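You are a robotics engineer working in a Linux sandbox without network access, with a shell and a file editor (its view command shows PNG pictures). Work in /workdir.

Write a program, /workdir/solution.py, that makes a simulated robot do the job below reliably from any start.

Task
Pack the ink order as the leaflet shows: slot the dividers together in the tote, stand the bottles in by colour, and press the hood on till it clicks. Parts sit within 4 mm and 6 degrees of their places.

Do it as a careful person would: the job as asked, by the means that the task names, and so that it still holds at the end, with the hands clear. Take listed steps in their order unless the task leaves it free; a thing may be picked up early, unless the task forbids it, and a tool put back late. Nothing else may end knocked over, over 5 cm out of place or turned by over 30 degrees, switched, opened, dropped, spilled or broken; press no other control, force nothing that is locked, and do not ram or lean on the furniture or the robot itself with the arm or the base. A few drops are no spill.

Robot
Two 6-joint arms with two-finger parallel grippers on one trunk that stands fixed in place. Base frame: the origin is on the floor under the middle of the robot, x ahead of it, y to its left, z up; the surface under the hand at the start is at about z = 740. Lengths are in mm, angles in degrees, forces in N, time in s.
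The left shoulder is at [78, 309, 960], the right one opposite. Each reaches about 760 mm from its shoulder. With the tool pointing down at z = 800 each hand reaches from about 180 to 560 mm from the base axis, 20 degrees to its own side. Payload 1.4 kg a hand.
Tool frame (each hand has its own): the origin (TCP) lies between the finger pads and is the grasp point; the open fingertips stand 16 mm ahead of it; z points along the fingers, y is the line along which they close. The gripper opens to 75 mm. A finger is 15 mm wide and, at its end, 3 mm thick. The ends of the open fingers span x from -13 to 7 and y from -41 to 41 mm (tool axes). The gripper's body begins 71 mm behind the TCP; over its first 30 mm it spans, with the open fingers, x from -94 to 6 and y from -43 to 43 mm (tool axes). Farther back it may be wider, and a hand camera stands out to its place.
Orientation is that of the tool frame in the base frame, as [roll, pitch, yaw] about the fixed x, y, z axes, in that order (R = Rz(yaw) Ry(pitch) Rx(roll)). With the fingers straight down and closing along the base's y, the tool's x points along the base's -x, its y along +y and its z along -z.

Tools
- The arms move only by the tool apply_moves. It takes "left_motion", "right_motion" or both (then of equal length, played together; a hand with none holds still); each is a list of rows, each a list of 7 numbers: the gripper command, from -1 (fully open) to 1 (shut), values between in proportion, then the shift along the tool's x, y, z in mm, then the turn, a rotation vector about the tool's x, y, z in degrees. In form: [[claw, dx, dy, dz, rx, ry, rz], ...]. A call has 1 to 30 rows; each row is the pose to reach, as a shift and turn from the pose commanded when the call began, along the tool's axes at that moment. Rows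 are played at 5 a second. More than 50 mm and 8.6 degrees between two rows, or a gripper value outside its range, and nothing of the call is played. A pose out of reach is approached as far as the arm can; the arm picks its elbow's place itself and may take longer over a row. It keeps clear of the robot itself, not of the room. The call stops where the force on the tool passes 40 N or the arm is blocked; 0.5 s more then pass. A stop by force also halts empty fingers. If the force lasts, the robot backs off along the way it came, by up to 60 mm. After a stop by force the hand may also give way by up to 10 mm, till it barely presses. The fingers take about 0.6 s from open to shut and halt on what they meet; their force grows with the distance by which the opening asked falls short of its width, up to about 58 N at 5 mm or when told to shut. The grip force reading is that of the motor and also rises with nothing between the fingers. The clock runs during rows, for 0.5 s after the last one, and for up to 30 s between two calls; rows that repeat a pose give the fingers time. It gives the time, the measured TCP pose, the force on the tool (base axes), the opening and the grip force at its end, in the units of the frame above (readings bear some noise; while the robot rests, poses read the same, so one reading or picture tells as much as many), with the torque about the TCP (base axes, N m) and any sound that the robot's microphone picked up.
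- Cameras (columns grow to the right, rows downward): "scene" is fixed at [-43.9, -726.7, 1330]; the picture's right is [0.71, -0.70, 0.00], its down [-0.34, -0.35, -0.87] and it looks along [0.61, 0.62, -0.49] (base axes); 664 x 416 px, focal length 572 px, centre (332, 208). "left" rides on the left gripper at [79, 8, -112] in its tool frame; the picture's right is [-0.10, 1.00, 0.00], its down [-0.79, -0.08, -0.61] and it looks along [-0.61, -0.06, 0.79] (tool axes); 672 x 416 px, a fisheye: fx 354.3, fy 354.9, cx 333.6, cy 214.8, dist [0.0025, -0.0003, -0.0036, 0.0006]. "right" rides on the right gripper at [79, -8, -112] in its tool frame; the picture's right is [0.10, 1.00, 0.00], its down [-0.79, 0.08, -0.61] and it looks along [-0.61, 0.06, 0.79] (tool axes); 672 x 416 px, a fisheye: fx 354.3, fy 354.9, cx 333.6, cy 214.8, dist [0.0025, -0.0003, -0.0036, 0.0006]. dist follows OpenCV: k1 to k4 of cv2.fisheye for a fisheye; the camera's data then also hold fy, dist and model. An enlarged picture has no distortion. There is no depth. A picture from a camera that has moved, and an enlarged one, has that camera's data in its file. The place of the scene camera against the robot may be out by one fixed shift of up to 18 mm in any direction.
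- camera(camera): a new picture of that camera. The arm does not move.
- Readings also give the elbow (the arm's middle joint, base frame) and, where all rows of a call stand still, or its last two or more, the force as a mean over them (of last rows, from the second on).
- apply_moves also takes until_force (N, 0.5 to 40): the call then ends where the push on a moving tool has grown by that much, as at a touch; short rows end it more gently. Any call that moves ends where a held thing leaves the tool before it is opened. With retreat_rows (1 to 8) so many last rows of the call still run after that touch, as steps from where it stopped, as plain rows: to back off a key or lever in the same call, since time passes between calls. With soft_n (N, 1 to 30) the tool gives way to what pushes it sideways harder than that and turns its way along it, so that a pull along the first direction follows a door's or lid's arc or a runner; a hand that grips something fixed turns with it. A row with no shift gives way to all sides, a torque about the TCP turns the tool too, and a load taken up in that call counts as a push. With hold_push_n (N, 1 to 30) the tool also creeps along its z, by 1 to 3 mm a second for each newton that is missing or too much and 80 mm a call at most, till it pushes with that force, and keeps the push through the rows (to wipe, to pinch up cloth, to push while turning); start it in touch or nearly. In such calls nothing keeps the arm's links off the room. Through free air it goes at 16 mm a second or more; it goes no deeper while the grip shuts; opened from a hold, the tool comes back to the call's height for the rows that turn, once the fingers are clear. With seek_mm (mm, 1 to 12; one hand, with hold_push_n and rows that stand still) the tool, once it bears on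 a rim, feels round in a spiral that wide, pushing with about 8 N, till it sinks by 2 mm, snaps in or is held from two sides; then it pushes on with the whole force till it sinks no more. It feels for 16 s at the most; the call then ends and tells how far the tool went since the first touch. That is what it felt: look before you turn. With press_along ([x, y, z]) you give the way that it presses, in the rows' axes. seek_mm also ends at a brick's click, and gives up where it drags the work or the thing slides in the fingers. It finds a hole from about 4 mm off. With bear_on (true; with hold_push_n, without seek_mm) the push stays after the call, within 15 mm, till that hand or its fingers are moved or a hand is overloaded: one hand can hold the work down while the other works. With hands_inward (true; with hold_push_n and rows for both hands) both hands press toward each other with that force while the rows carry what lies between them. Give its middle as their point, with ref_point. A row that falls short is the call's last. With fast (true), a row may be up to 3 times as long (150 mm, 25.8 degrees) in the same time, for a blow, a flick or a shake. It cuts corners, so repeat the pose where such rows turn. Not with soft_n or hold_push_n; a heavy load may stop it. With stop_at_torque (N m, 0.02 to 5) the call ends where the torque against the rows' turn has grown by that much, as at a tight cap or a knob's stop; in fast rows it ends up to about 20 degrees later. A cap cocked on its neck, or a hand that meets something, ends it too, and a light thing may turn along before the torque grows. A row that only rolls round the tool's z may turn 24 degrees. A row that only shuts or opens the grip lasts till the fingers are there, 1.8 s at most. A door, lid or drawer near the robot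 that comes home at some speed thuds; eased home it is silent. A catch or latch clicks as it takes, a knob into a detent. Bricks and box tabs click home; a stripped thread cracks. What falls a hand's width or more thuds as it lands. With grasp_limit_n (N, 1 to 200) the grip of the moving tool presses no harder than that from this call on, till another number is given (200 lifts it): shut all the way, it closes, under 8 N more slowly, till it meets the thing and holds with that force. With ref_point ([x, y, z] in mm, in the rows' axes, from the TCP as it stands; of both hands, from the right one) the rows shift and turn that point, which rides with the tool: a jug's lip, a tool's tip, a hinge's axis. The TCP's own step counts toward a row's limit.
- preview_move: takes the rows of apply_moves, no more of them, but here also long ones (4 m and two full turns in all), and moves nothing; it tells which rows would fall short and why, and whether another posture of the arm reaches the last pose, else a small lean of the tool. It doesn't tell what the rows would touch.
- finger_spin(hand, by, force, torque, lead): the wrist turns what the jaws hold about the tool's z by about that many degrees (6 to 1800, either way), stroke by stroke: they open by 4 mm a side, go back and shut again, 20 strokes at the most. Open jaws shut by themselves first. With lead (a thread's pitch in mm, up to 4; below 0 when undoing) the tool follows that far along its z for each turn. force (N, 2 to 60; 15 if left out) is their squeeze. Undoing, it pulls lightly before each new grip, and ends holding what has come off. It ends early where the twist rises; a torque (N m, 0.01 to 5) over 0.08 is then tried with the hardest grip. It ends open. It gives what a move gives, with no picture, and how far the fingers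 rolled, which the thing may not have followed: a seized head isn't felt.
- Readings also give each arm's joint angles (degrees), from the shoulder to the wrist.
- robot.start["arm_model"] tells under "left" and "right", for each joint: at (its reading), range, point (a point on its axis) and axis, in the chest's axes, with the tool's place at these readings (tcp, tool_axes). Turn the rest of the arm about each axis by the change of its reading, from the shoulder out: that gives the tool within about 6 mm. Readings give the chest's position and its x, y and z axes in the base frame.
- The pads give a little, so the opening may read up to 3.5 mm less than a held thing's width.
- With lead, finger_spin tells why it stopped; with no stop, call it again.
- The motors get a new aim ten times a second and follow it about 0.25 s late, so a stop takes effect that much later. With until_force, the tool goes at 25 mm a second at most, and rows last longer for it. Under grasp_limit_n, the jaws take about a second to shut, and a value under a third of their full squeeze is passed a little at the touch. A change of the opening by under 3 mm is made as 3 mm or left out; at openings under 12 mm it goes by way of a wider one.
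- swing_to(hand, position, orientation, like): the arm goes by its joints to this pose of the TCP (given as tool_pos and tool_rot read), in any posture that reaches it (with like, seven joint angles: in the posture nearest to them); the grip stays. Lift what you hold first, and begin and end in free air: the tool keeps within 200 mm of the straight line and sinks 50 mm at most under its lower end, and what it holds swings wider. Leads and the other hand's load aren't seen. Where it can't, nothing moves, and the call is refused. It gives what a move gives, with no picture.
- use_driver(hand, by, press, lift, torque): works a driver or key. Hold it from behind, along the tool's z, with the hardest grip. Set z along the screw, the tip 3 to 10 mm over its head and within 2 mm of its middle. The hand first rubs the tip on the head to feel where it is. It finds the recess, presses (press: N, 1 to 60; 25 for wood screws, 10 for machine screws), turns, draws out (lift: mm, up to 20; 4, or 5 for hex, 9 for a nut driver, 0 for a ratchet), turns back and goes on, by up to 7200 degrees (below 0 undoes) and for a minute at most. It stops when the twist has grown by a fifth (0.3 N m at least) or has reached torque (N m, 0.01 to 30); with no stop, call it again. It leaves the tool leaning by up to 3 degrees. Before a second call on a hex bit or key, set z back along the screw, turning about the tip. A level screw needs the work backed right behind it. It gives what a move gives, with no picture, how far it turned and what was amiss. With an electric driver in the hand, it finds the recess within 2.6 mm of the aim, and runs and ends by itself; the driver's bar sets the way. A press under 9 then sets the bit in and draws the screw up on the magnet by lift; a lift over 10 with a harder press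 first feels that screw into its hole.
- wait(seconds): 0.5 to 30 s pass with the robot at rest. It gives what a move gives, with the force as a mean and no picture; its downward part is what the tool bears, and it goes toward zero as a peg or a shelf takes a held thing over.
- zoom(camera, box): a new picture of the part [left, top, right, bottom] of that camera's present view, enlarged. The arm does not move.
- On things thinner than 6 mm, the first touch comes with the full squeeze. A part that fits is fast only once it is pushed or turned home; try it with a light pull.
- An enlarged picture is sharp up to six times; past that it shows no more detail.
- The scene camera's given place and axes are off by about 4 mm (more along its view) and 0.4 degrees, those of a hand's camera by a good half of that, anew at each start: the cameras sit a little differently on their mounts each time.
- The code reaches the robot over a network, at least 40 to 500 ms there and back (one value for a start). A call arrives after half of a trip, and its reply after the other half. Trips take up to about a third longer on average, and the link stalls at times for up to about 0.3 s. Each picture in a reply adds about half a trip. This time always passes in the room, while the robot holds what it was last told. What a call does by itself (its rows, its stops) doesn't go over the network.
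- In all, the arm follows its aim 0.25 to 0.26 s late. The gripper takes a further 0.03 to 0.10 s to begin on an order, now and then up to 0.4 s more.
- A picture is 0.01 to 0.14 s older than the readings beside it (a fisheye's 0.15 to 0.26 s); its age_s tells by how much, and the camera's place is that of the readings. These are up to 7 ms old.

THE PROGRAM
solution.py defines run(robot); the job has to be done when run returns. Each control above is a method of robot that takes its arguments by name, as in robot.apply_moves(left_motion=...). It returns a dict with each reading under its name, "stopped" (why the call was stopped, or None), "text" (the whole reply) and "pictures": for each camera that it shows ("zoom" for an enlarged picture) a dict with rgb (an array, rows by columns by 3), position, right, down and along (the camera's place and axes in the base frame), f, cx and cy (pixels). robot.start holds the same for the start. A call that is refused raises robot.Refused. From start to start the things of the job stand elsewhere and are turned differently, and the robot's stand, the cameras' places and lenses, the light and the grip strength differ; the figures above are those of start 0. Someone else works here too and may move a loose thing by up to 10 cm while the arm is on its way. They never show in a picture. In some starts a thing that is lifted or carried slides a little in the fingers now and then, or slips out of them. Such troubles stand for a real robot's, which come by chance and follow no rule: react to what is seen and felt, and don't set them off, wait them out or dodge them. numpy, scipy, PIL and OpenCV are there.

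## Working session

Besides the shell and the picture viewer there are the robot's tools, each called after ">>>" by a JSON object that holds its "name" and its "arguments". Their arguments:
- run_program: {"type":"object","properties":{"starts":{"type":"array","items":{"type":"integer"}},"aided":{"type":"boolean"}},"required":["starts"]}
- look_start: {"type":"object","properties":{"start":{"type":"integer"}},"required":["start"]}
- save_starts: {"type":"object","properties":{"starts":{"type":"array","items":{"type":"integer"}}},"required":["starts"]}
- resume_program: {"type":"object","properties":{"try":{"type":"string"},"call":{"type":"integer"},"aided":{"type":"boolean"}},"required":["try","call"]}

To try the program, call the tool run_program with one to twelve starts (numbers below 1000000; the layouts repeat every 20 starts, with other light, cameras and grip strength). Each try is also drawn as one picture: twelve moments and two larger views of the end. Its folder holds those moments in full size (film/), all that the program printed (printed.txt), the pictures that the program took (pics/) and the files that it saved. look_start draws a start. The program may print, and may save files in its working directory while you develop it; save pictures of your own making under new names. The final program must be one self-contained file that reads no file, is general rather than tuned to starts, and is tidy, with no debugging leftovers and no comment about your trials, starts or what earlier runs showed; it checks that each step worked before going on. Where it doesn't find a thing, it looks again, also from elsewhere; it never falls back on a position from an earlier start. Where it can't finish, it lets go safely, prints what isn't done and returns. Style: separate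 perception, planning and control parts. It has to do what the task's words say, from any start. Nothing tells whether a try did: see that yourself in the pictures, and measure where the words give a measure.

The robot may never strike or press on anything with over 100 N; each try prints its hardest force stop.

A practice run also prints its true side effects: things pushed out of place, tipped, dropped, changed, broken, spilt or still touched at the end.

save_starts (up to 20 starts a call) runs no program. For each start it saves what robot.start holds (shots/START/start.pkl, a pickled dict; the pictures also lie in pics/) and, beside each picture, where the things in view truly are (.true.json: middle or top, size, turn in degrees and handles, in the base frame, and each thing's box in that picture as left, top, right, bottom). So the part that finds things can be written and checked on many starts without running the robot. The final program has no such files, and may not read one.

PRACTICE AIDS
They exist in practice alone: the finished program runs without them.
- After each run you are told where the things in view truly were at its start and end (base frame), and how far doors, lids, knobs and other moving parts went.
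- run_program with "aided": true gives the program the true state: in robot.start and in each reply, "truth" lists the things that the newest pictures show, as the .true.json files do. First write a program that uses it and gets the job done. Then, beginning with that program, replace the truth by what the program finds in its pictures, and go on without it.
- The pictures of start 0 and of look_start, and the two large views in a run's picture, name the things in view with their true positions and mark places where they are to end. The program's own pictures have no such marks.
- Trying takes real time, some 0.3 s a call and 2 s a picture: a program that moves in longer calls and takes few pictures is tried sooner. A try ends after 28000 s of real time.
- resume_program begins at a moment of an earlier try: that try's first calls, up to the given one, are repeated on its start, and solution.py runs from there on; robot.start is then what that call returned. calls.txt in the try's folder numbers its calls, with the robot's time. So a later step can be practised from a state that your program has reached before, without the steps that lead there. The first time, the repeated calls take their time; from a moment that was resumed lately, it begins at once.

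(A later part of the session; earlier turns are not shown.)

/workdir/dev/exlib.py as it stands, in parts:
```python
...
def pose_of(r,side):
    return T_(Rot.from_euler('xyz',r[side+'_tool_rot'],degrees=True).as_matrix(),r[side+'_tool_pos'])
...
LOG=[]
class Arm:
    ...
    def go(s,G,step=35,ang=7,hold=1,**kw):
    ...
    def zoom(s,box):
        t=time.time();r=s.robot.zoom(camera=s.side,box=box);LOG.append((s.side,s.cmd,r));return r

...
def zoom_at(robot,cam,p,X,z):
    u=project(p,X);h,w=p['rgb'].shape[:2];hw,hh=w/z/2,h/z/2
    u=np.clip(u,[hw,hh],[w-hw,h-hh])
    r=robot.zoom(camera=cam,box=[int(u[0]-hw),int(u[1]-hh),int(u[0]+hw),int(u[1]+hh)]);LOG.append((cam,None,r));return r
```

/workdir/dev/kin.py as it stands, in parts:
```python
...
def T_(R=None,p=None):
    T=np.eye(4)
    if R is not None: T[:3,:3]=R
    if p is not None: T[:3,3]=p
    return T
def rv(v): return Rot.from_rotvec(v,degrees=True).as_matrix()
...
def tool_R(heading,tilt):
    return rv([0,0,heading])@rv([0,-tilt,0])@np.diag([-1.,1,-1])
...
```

View /workdir/tmp/a.png

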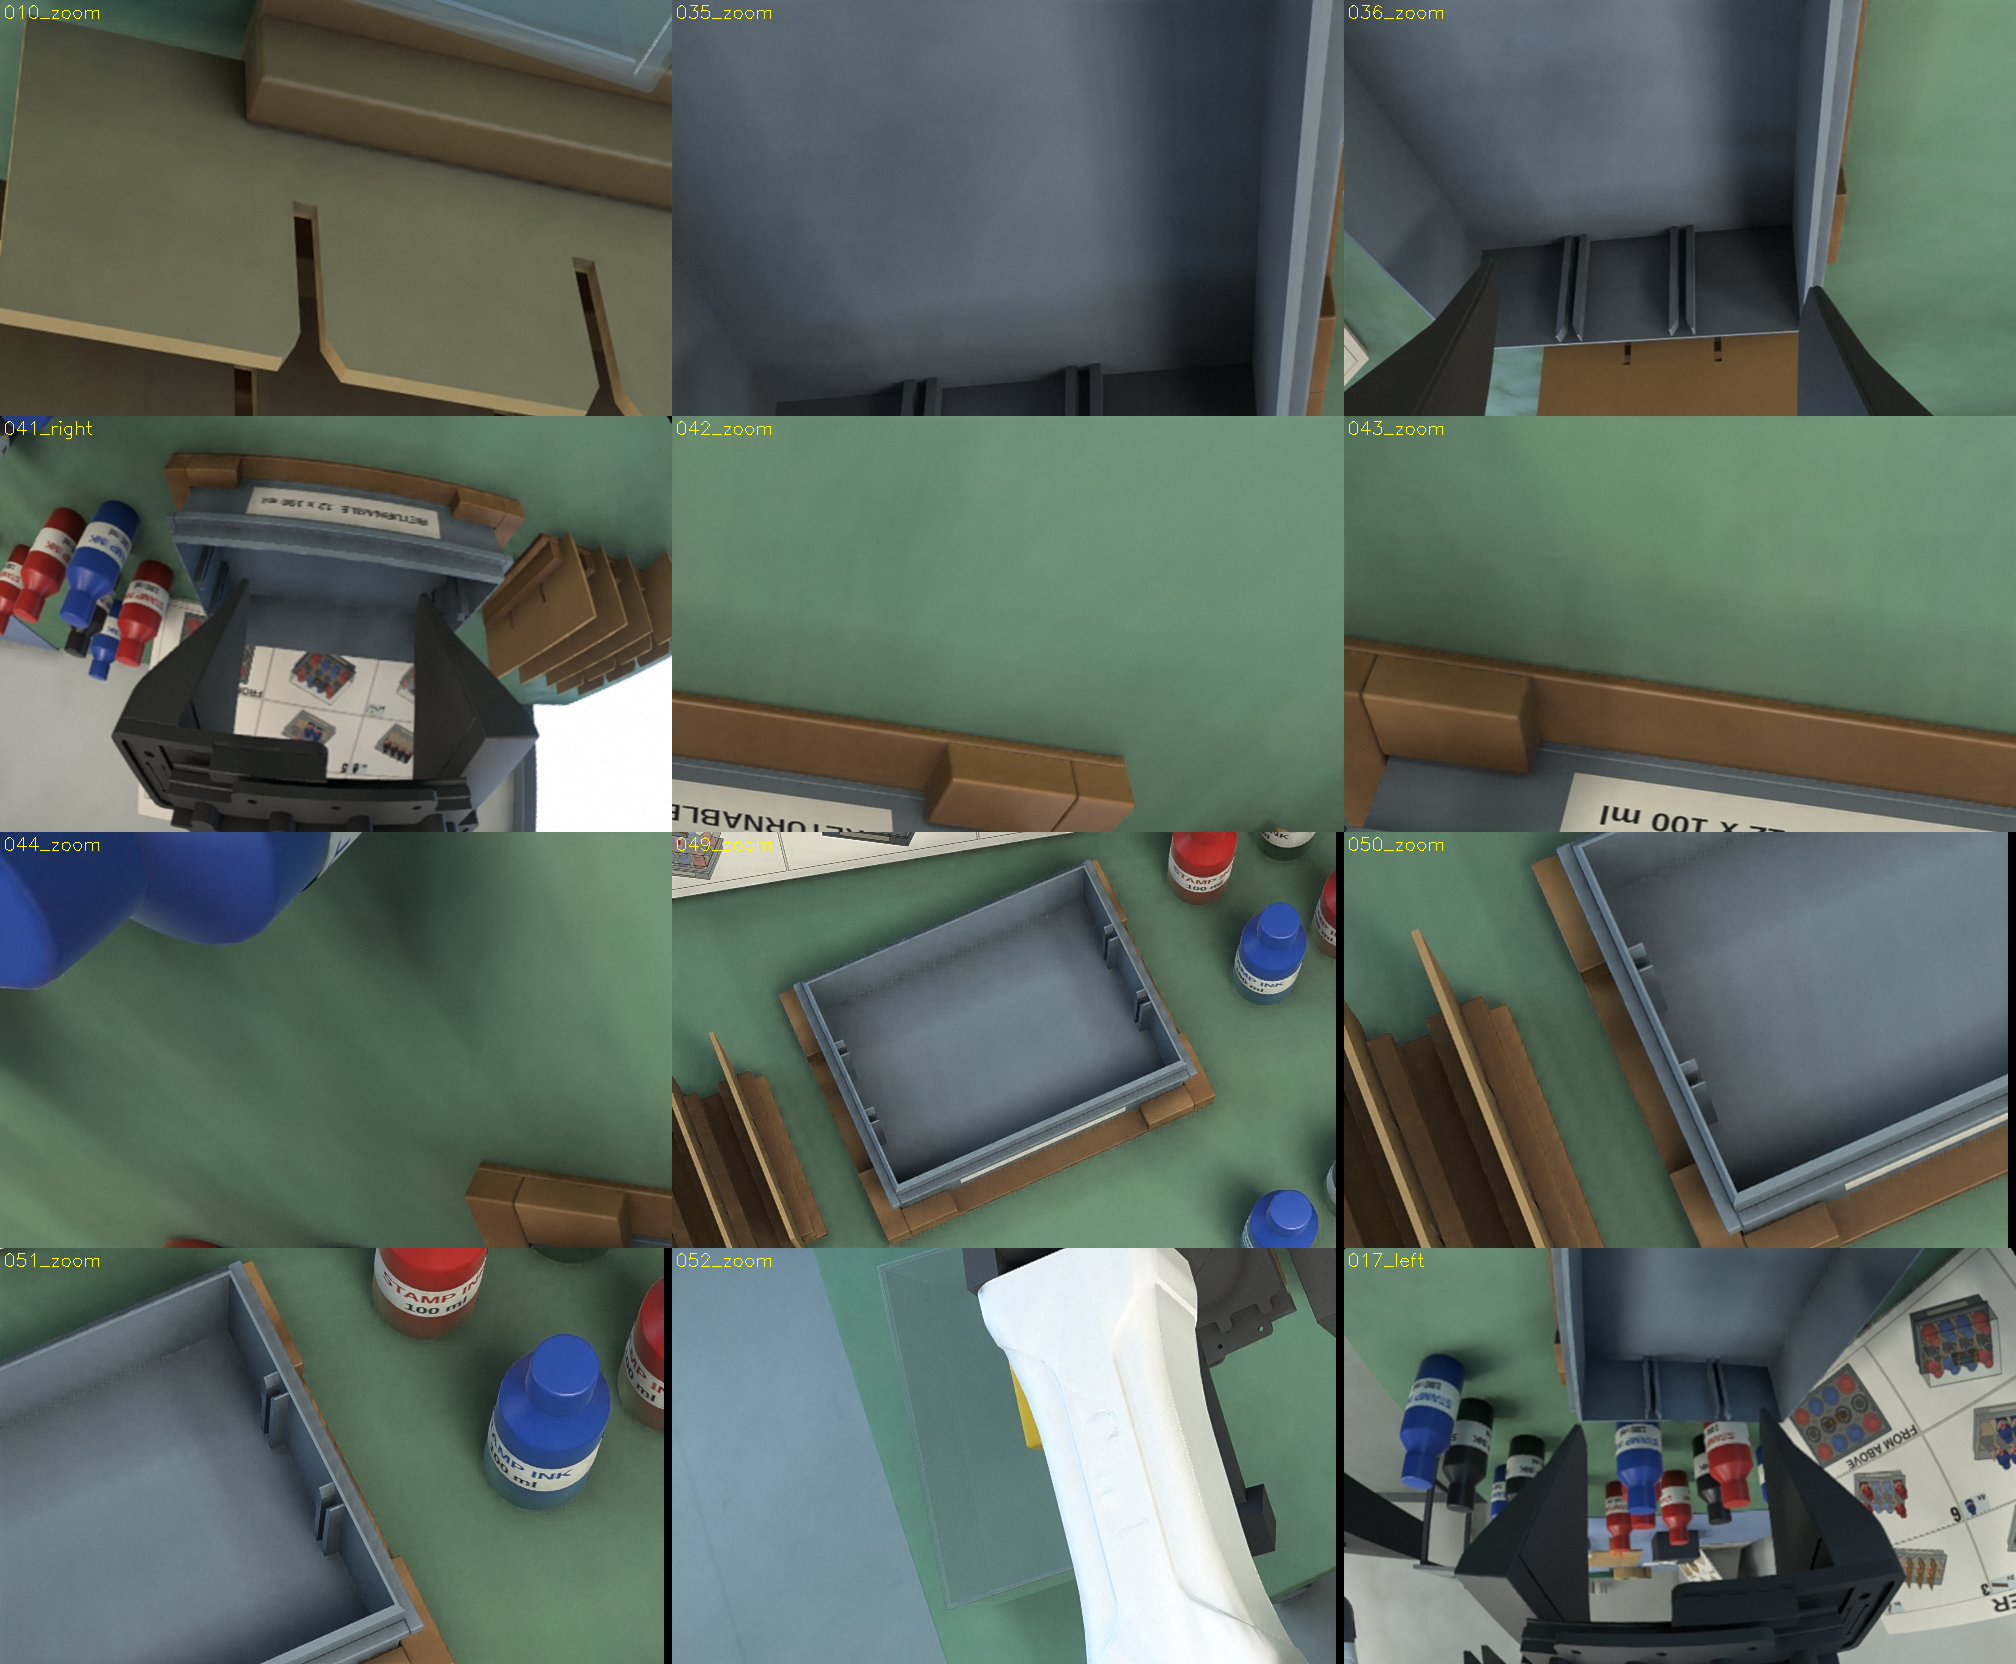

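```bash
cd /workdir; cat > dev/show.py <<'E'
import sys,cv2,glob,numpy as np
# usage: show.py rundir cols idx...
d=sys.argv[1];cols=int(sys.argv[2])
fs=sorted(glob.glob(d+'/pics/*.png'))
if len(sys.argv)>3: fs=[f for i in sys.argv[3:] for f in fs if int(f.split('/')[-1].split('_')[0])==int(i)]
A=[cv2.imread(f) for f in fs];H=max(a.shape[0] for a in A)
ims=[]
for f,a in zip(fs,A):
    im=np.zeros((H,672,3),np.uint8);im[:a.shape[0],:a.shape[1]]=a;cv2.putText(im,f.split('/')[-1][:-4],(3,18),0,.6,(0,255,255),1);ims.append(im)
while len(ims)%cols: ims.append(ims[0]*0)
cv2.imwrite('tmp/a.png',np.vstack([np.hstack(ims[i:i+cols]) for i in range(0,len(ims),cols)]))
E
python3 dev/show.py runs/005_start2 3 42 43 23 18 19 35
```

```text
(no output)
```

View /workdir/tmp/a.png

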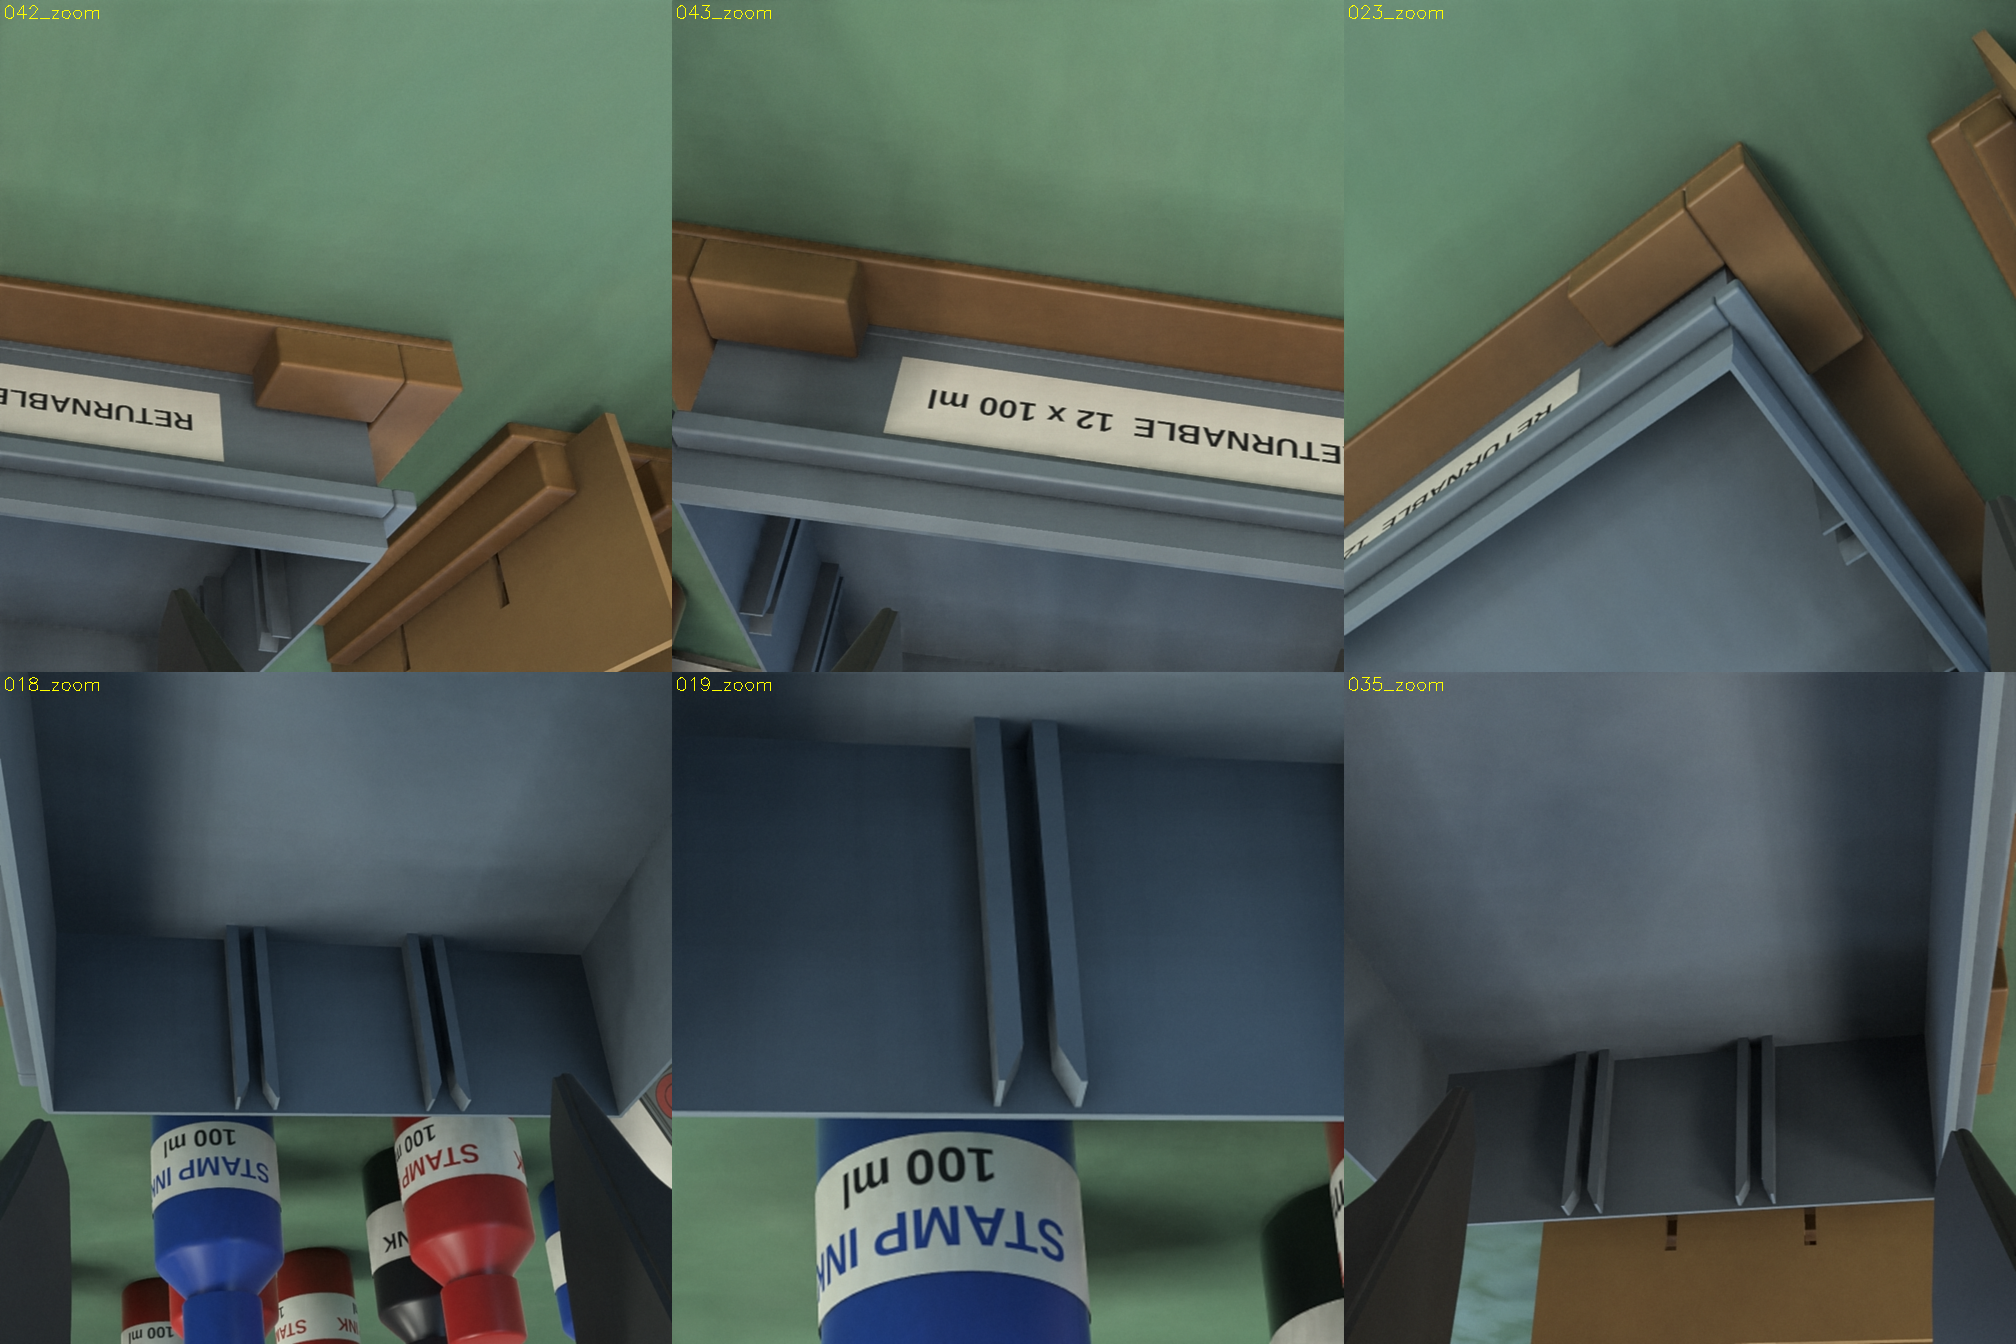

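```bash
cd /workdir; cat > dev/crop.py <<'E'
import sys,cv2,glob,numpy as np
# crop.py out run idx x0 y0 w h scale [idx x0 y0 w h scale ...]  -> tiles with grid ticks
run=sys.argv[1];a=list(map(float,sys.argv[2:]));tiles=[]
for i in range(0,len(a),6):
    idx,x0,y0,w,h,s=[int(v) for v in a[i:i+6]]
    im=cv2.imread(glob.glob(f'{run}/pics/{idx:03d}_*.png')[0])[y0:y0+h,x0:x0+w].astype(np.float32)
    im=np.clip(255*(im/np.percentile(im,99.5))**0.8,0,255).astype(np.uint8)
    im=cv2.resize(im,None,fx=s,fy=s,interpolation=cv2.INTER_CUBIC)
    st=20 if s<5 else 10
    for x in range((x0//st+1)*st,x0+w,st):
        u=int((x-x0+.5)*s);cv2.line(im,(u,0),(u,8),(0,255,255));cv2.putText(im,str(x),(u-10,20),0,.35,(0,255,255))
    for y in range((y0//st+1)*st,y0+h,st):
        v=int((y-y0+.5)*s);cv2.line(im,(0,v),(8,v),(0,255,255));cv2.putText(im,str(y),(10,v+3),0,.35,(0,255,255))
    tiles.append(im)
H=max(t.shape[0] for t in tiles)
cv2.imwrite('tmp/a.png',np.hstack([np.pad(t,((0,H-t.shape[0]),(0,4),(0,0))) for t in tiles]))
E
cat > tmp/ba.py <<'E'
import sys,json,glob;sys.path.insert(0,'dev')
from kin import *
from scipy.optimize import least_squares
np.set_printoptions(precision=2,suppress=True,linewidth=170)
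def cam(i):
    p=json.load(open(glob.glob(f'runs/005_start2/pics/{i:03d}_*.json')[0]))
    u,_,v=np.linalg.svd(np.array([p['right'],p['down'],p['along']]).T)
    return T_(u@v,p['position']),p['f'],np.array([p['cx'],p['cy']])
P0=dict(a=75,b=100,zf=10,zt=60,t=3,zc=55,zl=48,fw=7,ft=4,na=92,nb=117,nz=6,bz=20,ri=2,ro=5.5,rd=6,zr=57,zk=52,g=25,bl=30,bw=14,la=60,l0=20,l1=42)
def obs(p):
    globals().update(p)
    return {49:[((a,-b,zt),(413,34)),((a,b,zt),(133,153)),((-a,b,zt),(225,354)),((-a,-b,zt),(511,231))],
    18:[((-a,-b,zt),(53,439)),((a,-b,zt),(619,442)),((-a,-b,zf),(56,260)),((a,-b,zf),(582,282)),((-g-ro,-b+rd,zf),(227,254)),((-g+ro,-b+rd,zf),(266,255)),((g-ro,-b+rd,zf),(406,262)),((g+ro,-b+rd,zf),(444,265)),((g+ro,-b+rd,zr),(469,429)),((g+ro,-b,zr),(467,438))],
    19:[((-g-ro,-b+rd,zf),(303,45)),((-g-ri,-b+rd,zf),(327,46)),((-g+ri,-b+rd,zf),(361,48)),((-g+ro,-b+rd,zf),(385,49)),((-g-ri,-b+rd,zk),(351,372)),((-g+ri,-b+rd,zk),(386,373)),((-g+ro,-b+rd,zr),(415,409)),((-g+ro,-b,zr),(410,434)),((-g-ro,-b,zr),(324,433))],
    23:[((-a,b,zt),(386,371)),((-a-t,b+t,zc),(390,338)),((-a-fw,b+fw,zl),(393,285)),((-na,nb,bz),(398,152)),((-na,nb-bw,bz),(342,200)),((-na,nb-bw-bl,bz),(227,297)),((-a-t,la,l0),(236,369))],
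    24:[((-a,b,zt),(443,157)),((-na,nb,bz),(447,52)),((-na,-nb,0),(121,303))],
    42:[((-a,b,zt),(380,561)),((-a-t,b+t,zc),(387,547)),((-a-fw,b+fw,zl),(416,507)),((-a-fw,b+fw,zl-ft),(415,493)),((-na,nb,0),(452,341)),((-na,nb,bz),(461,386)),((-na,nb-bw,bz),(405,380)),((-na,nb-bw-bl,bz),(273,365)),((-na,nb-bw-bl,nz),(277,332)),((-a-t,la,l0),(219,393)),((-a-t,la,l1),(224,461))],
    43:[((-a,-b,zt),(8,505)),((-a-t,-la,l0),(231,357)),((-a-t,-la,l1),(212,432)),((-na,-nb+bw,bz),(18,280)),((-na,-nb+bw+bl,bz),(175,298)),((-na,-nb+bw+bl,nz),(185,261))],
    35:[((-a,b,zf),(582,364)),((a,b,zf),(104,402)),((-g-ro,b-rd,zf),(429,364)),((g+ro,b-rd,zf),(232,381)),((-g-ro,b,zr),(431,533)),((g+ro,b,zr),(220,543))],
    50:[((a,b,zt),(230,20)),((-a,b,zt),(394,363))],51:[((a,-b,zt),(230,26)),((-a,-b,zt),(396,363)),((a,-b,zf),(227,81))]}
grp={49:0,50:0,51:0,18:1,19:1,23:2,24:2,42:3,43:3,35:4}
keys=[k for k in P0 if k!='g']
def res(x):
    p=dict(zip(keys,x[30:]));p['g']=25;r=[]
    for i,o in obs(p).items():
        T,f,c=cam_[i];v=x[grp[i]*6:grp[i]*6+6]
        X=np.array([q[0] for q in o])@rv(v[3:]).T+v[:3]; Y=(X-T[:3,3])@T[:3,:3]
        r.append((f*Y[:,:2]/Y[:,2:]+c-.5-np.array([q[1] for q in o])).ravel())
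    r.append(0.02*(x[30:]-[P0[k] for k in keys]))
    return np.concatenate(r)
cam_={i:cam(i) for i in grp}
s=least_squares(res,np.r_[[530,-20,740,0,0,0]*5,[P0[k] for k in keys]],loss='soft_l1')
print(s.x[:30].reshape(5,6));print({k:round(v,1) for k,v in zip(keys,s.x[30:].tolist())});print(res(s.x).round(1))
E
python3 tmp/ba.py
```

```text
[[538.7  -14.27 734.86   0.73  -0.83   0.02]
 [529.14  -9.79 738.69  -0.32   1.17  -0.1 ]
 [528.54  -5.63 747.85  -1.51   1.92   1.69]
 [544.15   9.54 752.76   2.79  -4.51  -0.52]
 [539.35   7.79 745.79   2.52  -2.08  -0.1 ]]
{'a': 74.4, 'b': 99.8, 'zf': 11.1, 'zt': 64.8, 't': 2.8, 'zc': 60.8, 'zl': 51.8, 'fw': 8.7, 'ft': 4.6, 'na': 93.4, 'nb': 120.9, 'nz': 5.3, 'bz': 17.5, 'ri': 2.1, 'ro': 5.2, 'rd': 5.6, 'zr': 63.8, 'zk': 58.8, 'bl': 34.1, 'bw': 15.6, 'la': 60.9, 'l0': 13.9, 'l1': 38.9}
[-0.8  1.3  0.4 -0.1 -0.1  1.7 -1.2 -0.6  0.4 -0.8  0.6  0.8  0.3 -0.7 -0.4  0.  -0.7 -1.3 -0.9 -0.5  1.  -1.  -1.  -2.3  2.2 -1.7 -2.5  0.2  0.   0.5  0.5  0.7 -0.2
  0.2  0.1  0.3 -0.   0.2  0.7 -0.3  0.8  0.8 -0.6 -0.2 -1.5  0.   2.4 -0.8 -0.   4.7  0.1 -0.3  1.8  0.9 -0.3 -0.1 -4.9 -0.4 -1.7  0.8 -1.2 -2.7  0.3 -0.8  2.8 -0.3
 -6.8  2.7  0.3 -1.   0.7  0.  -1.5  0.2 -3.6  0.7  0.4  1.3  0.4 -0.7  8.4 -3.4 -0.2 -2.2  0.1  0.1  1.1 -0.4  0.1 -0.1  0.4 -0.5 -0.9  0.1  0.2 -1.3 -1.   2.9  0.4
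  4.7  0.4 -0.  -0.2  0.1  0.1  0.5 -0.2 -0.3 -0.6 -0.5  0.5  0.2  4.1 -3.1 -2.1  3.7  0.2  0.5  1.2 -2.6 -0.5 -0.2 -0.  -0.   0.   0.1 -0.   0.1  0.1  0.   0.   0.
  0.1 -0.  -0.   0.  -0.  -0.   0.1  0.1  0.1  0.   0.  -0.1 -0.1]
```

```bash
cd /workdir; cat > dev/ex3.py <<'E'
def run(robot):
    L=Arm(robot,'left');R=Arm(robot,'right')
    pic=robot.start['pictures']['scene']
    print(pic['position'],pic['along'])
    p=np.array([380,330,900.])
    v=p-pic['position']; az=np.degrees(np.arctan2(v[1],v[0])); print(az)
    for h,claw in [(az+90,-1),(az,-1),(az,1),(az+150,0)]:
        L.claw=claw
        r=L.go(T_(tool_R(h,0),p+[0,0,20]),hold=4)
        T=pose_of(r,'left')
        zoom_at(robot,'scene',pic,T[:3,3]+[0,0,90],1.6)
        zoom_at(robot,'scene',pic,T[:3,3]+[0,0,30],3.5)
        L.cam()
    for box in ([0,0,672,416],[100,0,572,20],[100,-100,572,372],[150,0,520,416]):
        try:
            r=L.zoom(box);p=r['pictures']['zoom'];print(box,r['text'],p['f'],p['cx'],p['cy'],p['rgb'].shape)
        except robot.Refused as e: print(box,e)
    pickle.dump(LOG,open('log.pkl','wb'))
E
cat dev/kin.py dev/exlib.py dev/ex3.py > solution.py
```

```text
(no output)
```

>>> {"name": "run_program", "arguments": {"starts": [9]}}

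```text
start 9: the program ran to its end; ended at 18 s after 20 calls; force stops 0; side effects: none; picture: runs/006_start9/film.png
truly, at the start (base frame, mm): short divider middle [529.0, 154.0, 782.0], turned 1.0 degrees; short divider middle [528.0, 192.0, 782.0], turned 1.0 degrees; short divider middle [528.0, 230.0, 782.0], turned 1.0 degrees; long divider middle [528.0, 268.0, 782.0], turned 1.0 degrees; long divider middle [527.0, 306.0, 782.0], turned 1.0 degrees; red ink bottle middle [504.0, -264.0, 791.0], turned -88.0 degrees; blue ink bottle middle [352.0, -117.0, 791.0], turned -68.0 degrees; blue ink bottle middle [384.0, -433.0, 791.0], turned -39.0 degrees; red ink bottle middle [596.0, -185.0, 791.0], turned -18.0 degrees; black ink bottle middle [366.0, -276.0, 791.0], turned 12.0 degrees; black ink bottle middle [514.0, -342.0, 791.0], turned 24.0 degrees; black ink bottle middle [420.0, -349.0, 791.0], turned 42.0 degrees; black ink bottle middle [646.0, -262.0, 791.0], turned 91.0 degrees; red ink bottle middle [467.0, -457.0, 791.0], turned 75.0 degrees; blue ink bottle middle [581.0, -434.0, 791.0], turned 103.0 degrees; blue ink bottle middle [519.0, -178.0, 791.0], turned 137.0 degrees
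truly, at the end (base frame, mm): short divider middle [529.0, 154.0, 782.0], turned 1.0 degrees; short divider middle [528.0, 192.0, 782.0], turned 1.0 degrees; short divider middle [528.0, 230.0, 782.0], turned 1.0 degrees; long divider middle [528.0, 268.0, 782.0], turned 1.0 degrees; long divider middle [527.0, 306.0, 782.0], turned 1.0 degrees; red ink bottle middle [504.0, -264.0, 791.0], turned -88.0 degrees; blue ink bottle middle [352.0, -117.0, 791.0], turned -68.0 degrees; blue ink bottle middle [384.0, -433.0, 791.0], turned -39.0 degrees; red ink bottle middle [596.0, -185.0, 791.0], turned -18.0 degrees; black ink bottle middle [366.0, -276.0, 791.0], turned 12.0 degrees; black ink bottle middle [514.0, -342.0, 791.0], turned 24.0 degrees; black ink bottle middle [420.0, -349.0, 791.0], turned 42.0 degrees; black ink bottle middle [646.0, -262.0, 791.0], turned 91.0 degrees; red ink bottle middle [467.0, -457.0, 791.0], turned 75.0 degrees; blue ink bottle middle [581.0, -434.0, 791.0], turned 103.0 degrees; blue ink bottle middle [519.0, -178.0, 791.0], turned 137.0 degrees
[  45.1  873.7 1095.6] [ 0.5 -0.8 -0.3]
-58.36839747140119
left goal [380. 330. 920.] err [-3.2  0.9  0.2 -0.1  0.5 -0.2] F [-1.4, 0.7, -0.4] None pics [] t 2.4 real 1.2
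left goal [380. 330. 920.] err [-0.4  1.6 -2.1 -0.1  0.6  0.6] F [2.1, 0.1, 0.1] None pics [] t 7.2 real 2.0
left goal [380. 330. 920.] err [-0.4  1.6 -2.1 -0.1  0.5  0.6] F [0.9, -0.2, 0.2] None pics [] t 9.9 real 0.9
left goal [380. 330. 920.] err [ 0.4 -1.7 -1.  -0.1  0.6 -0.8] F [1.1, 0.2, 0.7] None pics [] t 16.4 real 2.9
[0, 0, 672, 416] 0.44 times; it has an f, cx and cy of its own 156.7 335.8 335.8 (672, 672, 3)
[100, 0, 572, 20] 1.02 times; it has an f, cx and cy of its own 360.4 330.9 599.3 (672, 672, 3)
[100, -100, 572, 372] -100 is not a number from 0 to 416
[150, 0, 520, 416] 1.27 times; it has an f, cx and cy of its own 449.8 333.0 350.3 (672, 672, 3)
```

```bash
cd /workdir; ls runs/006_start9/pics/*.png | xargs -n1 basename | tr '\n' ' '; python3 dev/show.py runs/006_start9 3 2 3 8 9 16 17 12 13 14 
```

```text
000_left.png 000_right.png 000_scene.png 002_zoom.png 003_zoom.png 004_left.png 007_zoom.png 008_zoom.png 009_left.png 011_zoom.png 012_zoom.png 013_left.png 016_zoom.png 017_zoom.png 018_left.png 019_zoom.png 020_zoom.png 021_zoom.png 
```

View /workdir/tmp/a.png

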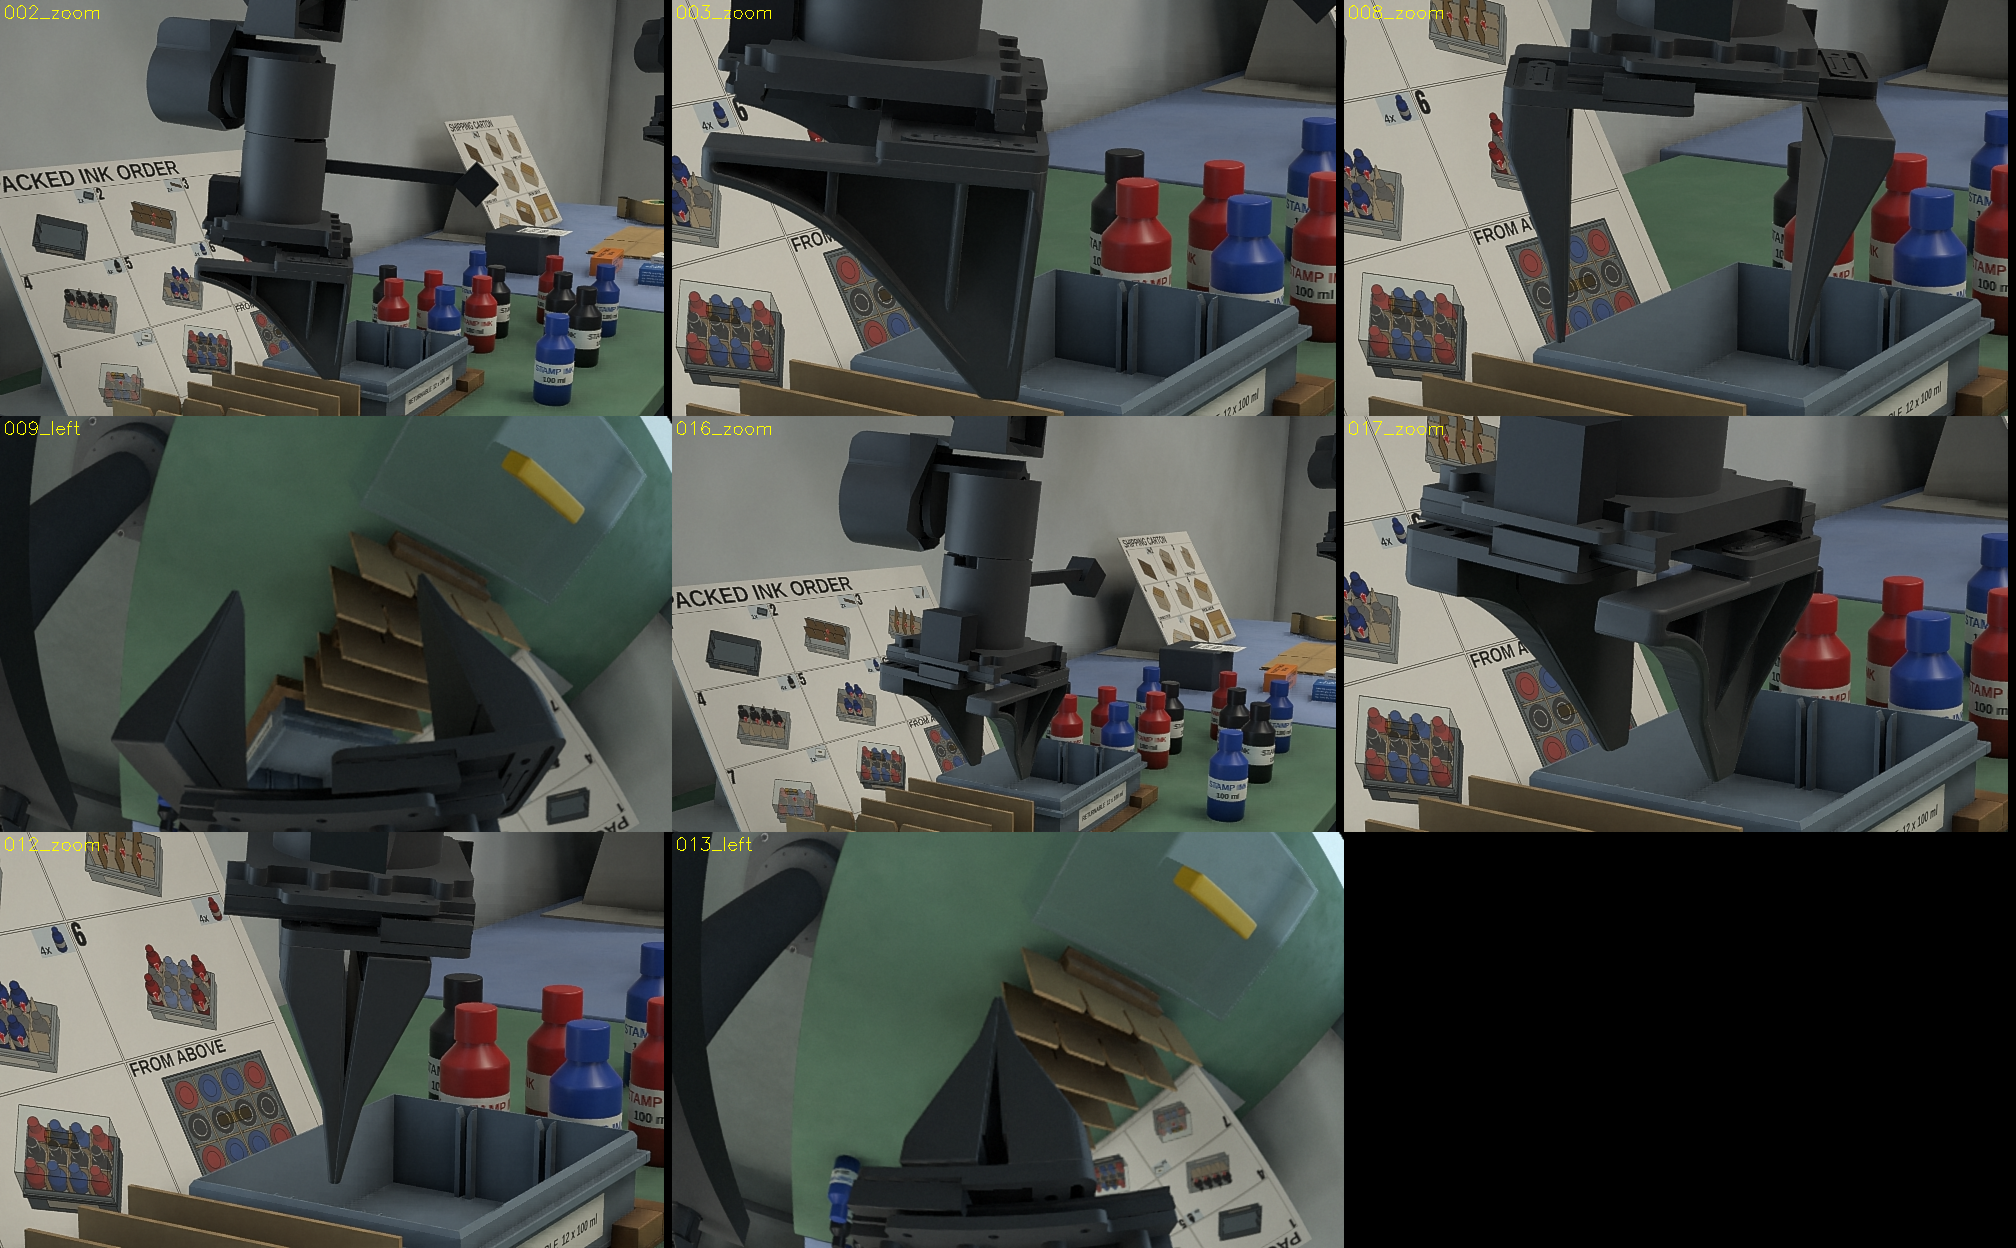

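```bash
cd /workdir; cat > tmp/g.py <<'E'
import sys,json,glob,pickle;sys.path.insert(0,'dev')
from kin import *
from scipy.optimize import least_squares
np.set_printoptions(precision=1,suppress=True,linewidth=170)
L=pickle.load(open('runs/006_start9/log.pkl','rb'))
def pose_of(r,side): return T_(Rot.from_euler('xyz',r[side+'_tool_rot'],degrees=True).as_matrix(),r[side+'_tool_pos'])
poses=[pose_of(r,'left') for s,G,r in L if not r['pictures']]
print([r['left_grip_width'] for s,G,r in L if not r['pictures']])
def bp(i,T,uv,ax,val):
    p=json.load(open(glob.glob(f'runs/006_start9/pics/{i:03d}_*.json')[0]))
    d=np.array(p['right'])*(uv[0]-p['cx'])/p['f']+np.array(p['down'])*(uv[1]-p['cy'])/p['f']+p['along']
    o=(np.array(p['position'])-T[:3,3])@T[:3,:3];d=d@T[:3,:3]
    return o+d*(val-o[ax])/d[ax]
print('side')
for n,uv,y in [('tip a',(310,398),38),('tip b',(345,398),38),('base+x',(376,170),60),('base+x top',(376,140),60),('base-x',(32,178),55),('base-x top',(34,142),55),('curve',(150,235),42),('curve',(215,295),40),('body -x',(50,60),43),('body +x',(375,60),43),('body+x low',(372,110),43),('cyl',(128,20),0),('cyl',(300,20),0)]: print(n,bp(3,poses[0],uv,1,y))
for n,uv,y in [('tip a',(321,378),38),('cam top',(477,162),8),('cam right',(498,184),8),('cam bot',(478,205),8),('cam left',(455,183),8),('boom0',(327,166),0),('cyl',(243,150),0),('cyl',(326,150),0),('cyl top',(335,65),0),('motor',(147,80),0),('motor',(180,125),0),('motor',(170,20),0),('box',(208,180),0)]: print(n,bp(2,poses[0],uv,1,y))
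print('front open')
for n,uv,x in [('tipL',(218,342),0),('tipR',(452,358),0),('baseL out',(160,110),6),('baseL in',(228,110),6),('baseR out',(550,142),6),('baseR in',(484,138),6),('midL',(185,240),4),('midL in',(225,240),4),('bodyL',(228,55),6),('bodyR',(474,70),6)]: print(n,bp(8,poses[1],uv,0,x))
print('front shut')
for n,uv,x in [('tip',(333,350),0),('baseL out',(287,120),6),('baseR out',(430,130),6),('baseL in',(345,120),6),('baseR in',(366,124),6),('midL',(308,240),4),('midR',(385,240),4),('lowL',(322,310),4),('lowR',(355,310),4),('bodyL',(224,60),6),('bodyR',(474,70),6)]: print(n,bp(12,poses[2],uv,0,x))
E
python3 tmp/g.py;  python3 dev/show.py runs/006_start9 3 19 20 21
```

```text
[75.0, 75.0, 0.0, 38.0]
side
tip a [-7.2 38.  22.3]
tip b [ 3.8 38.  22.4]
base+x [ 13.1  60.  -55.2]
base+x top [ 13.1  60.  -64.1]
base-x [-89.1  55.  -52.3]
base-x top [-88.1  55.  -63.2]
curve [-55.7  42.  -31.6]
curve [-36.3  40.  -11.9]
body -x [-84.   43.  -85.8]
body +x [ 13.1  43.  -85.1]
body+x low [ 12.2  43.  -70.1]
cyl [-64.8   0.  -92.1]
cyl [ -9.9   0.  -91.7]
tip a [-8.4 38.  21.6]
cam top [  97.9    8.  -121.7]
cam right [ 112.7    8.  -106.8]
cam bot [ 99.7   8.  -92.6]
cam left [  83.5    8.  -107.7]
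boom0 [  -3.6    0.  -119.1]
cyl [ -61.1    0.  -130.3]
cyl [  -4.2    0.  -129.9]
cyl top [   2.2    0.  -185.7]
motor [-124.4    0.  -177.1]
motor [-103.6    0.  -147.4]
motor [-106.9    0.  -215.3]
box [ -86.     0.  -110.1]
front open
tipL [ 0.  39.  15.2]
tipR [  0.  -39.   21.6]
baseL out [  6.   55.5 -64.2]
baseL in [  6.   33.7 -64. ]
baseR out [  6.  -69.5 -52.5]
baseR in [  6.  -48.3 -54. ]
midL [  4.   48.8 -20.8]
midL in [  4.   35.7 -20.7]
bodyL [  6.   33.3 -81.6]
bodyR [  6.  -44.8 -76. ]
front shut
tip [ 0.   0.7 18.4]
baseL out [  6.   15.  -60.5]
baseR out [  6.  -30.8 -56.9]
baseL in [  6.   -3.6 -60.3]
baseR in [  6.  -10.3 -59. ]
midL [  4.    8.7 -20.4]
midR [  4.  -16.5 -20.2]
lowL [4.  4.3 3.4]
lowR [ 4.  -6.6  3.5]
bodyL [  6.   34.8 -80. ]
bodyR [  6.  -44.7 -76.1]
```

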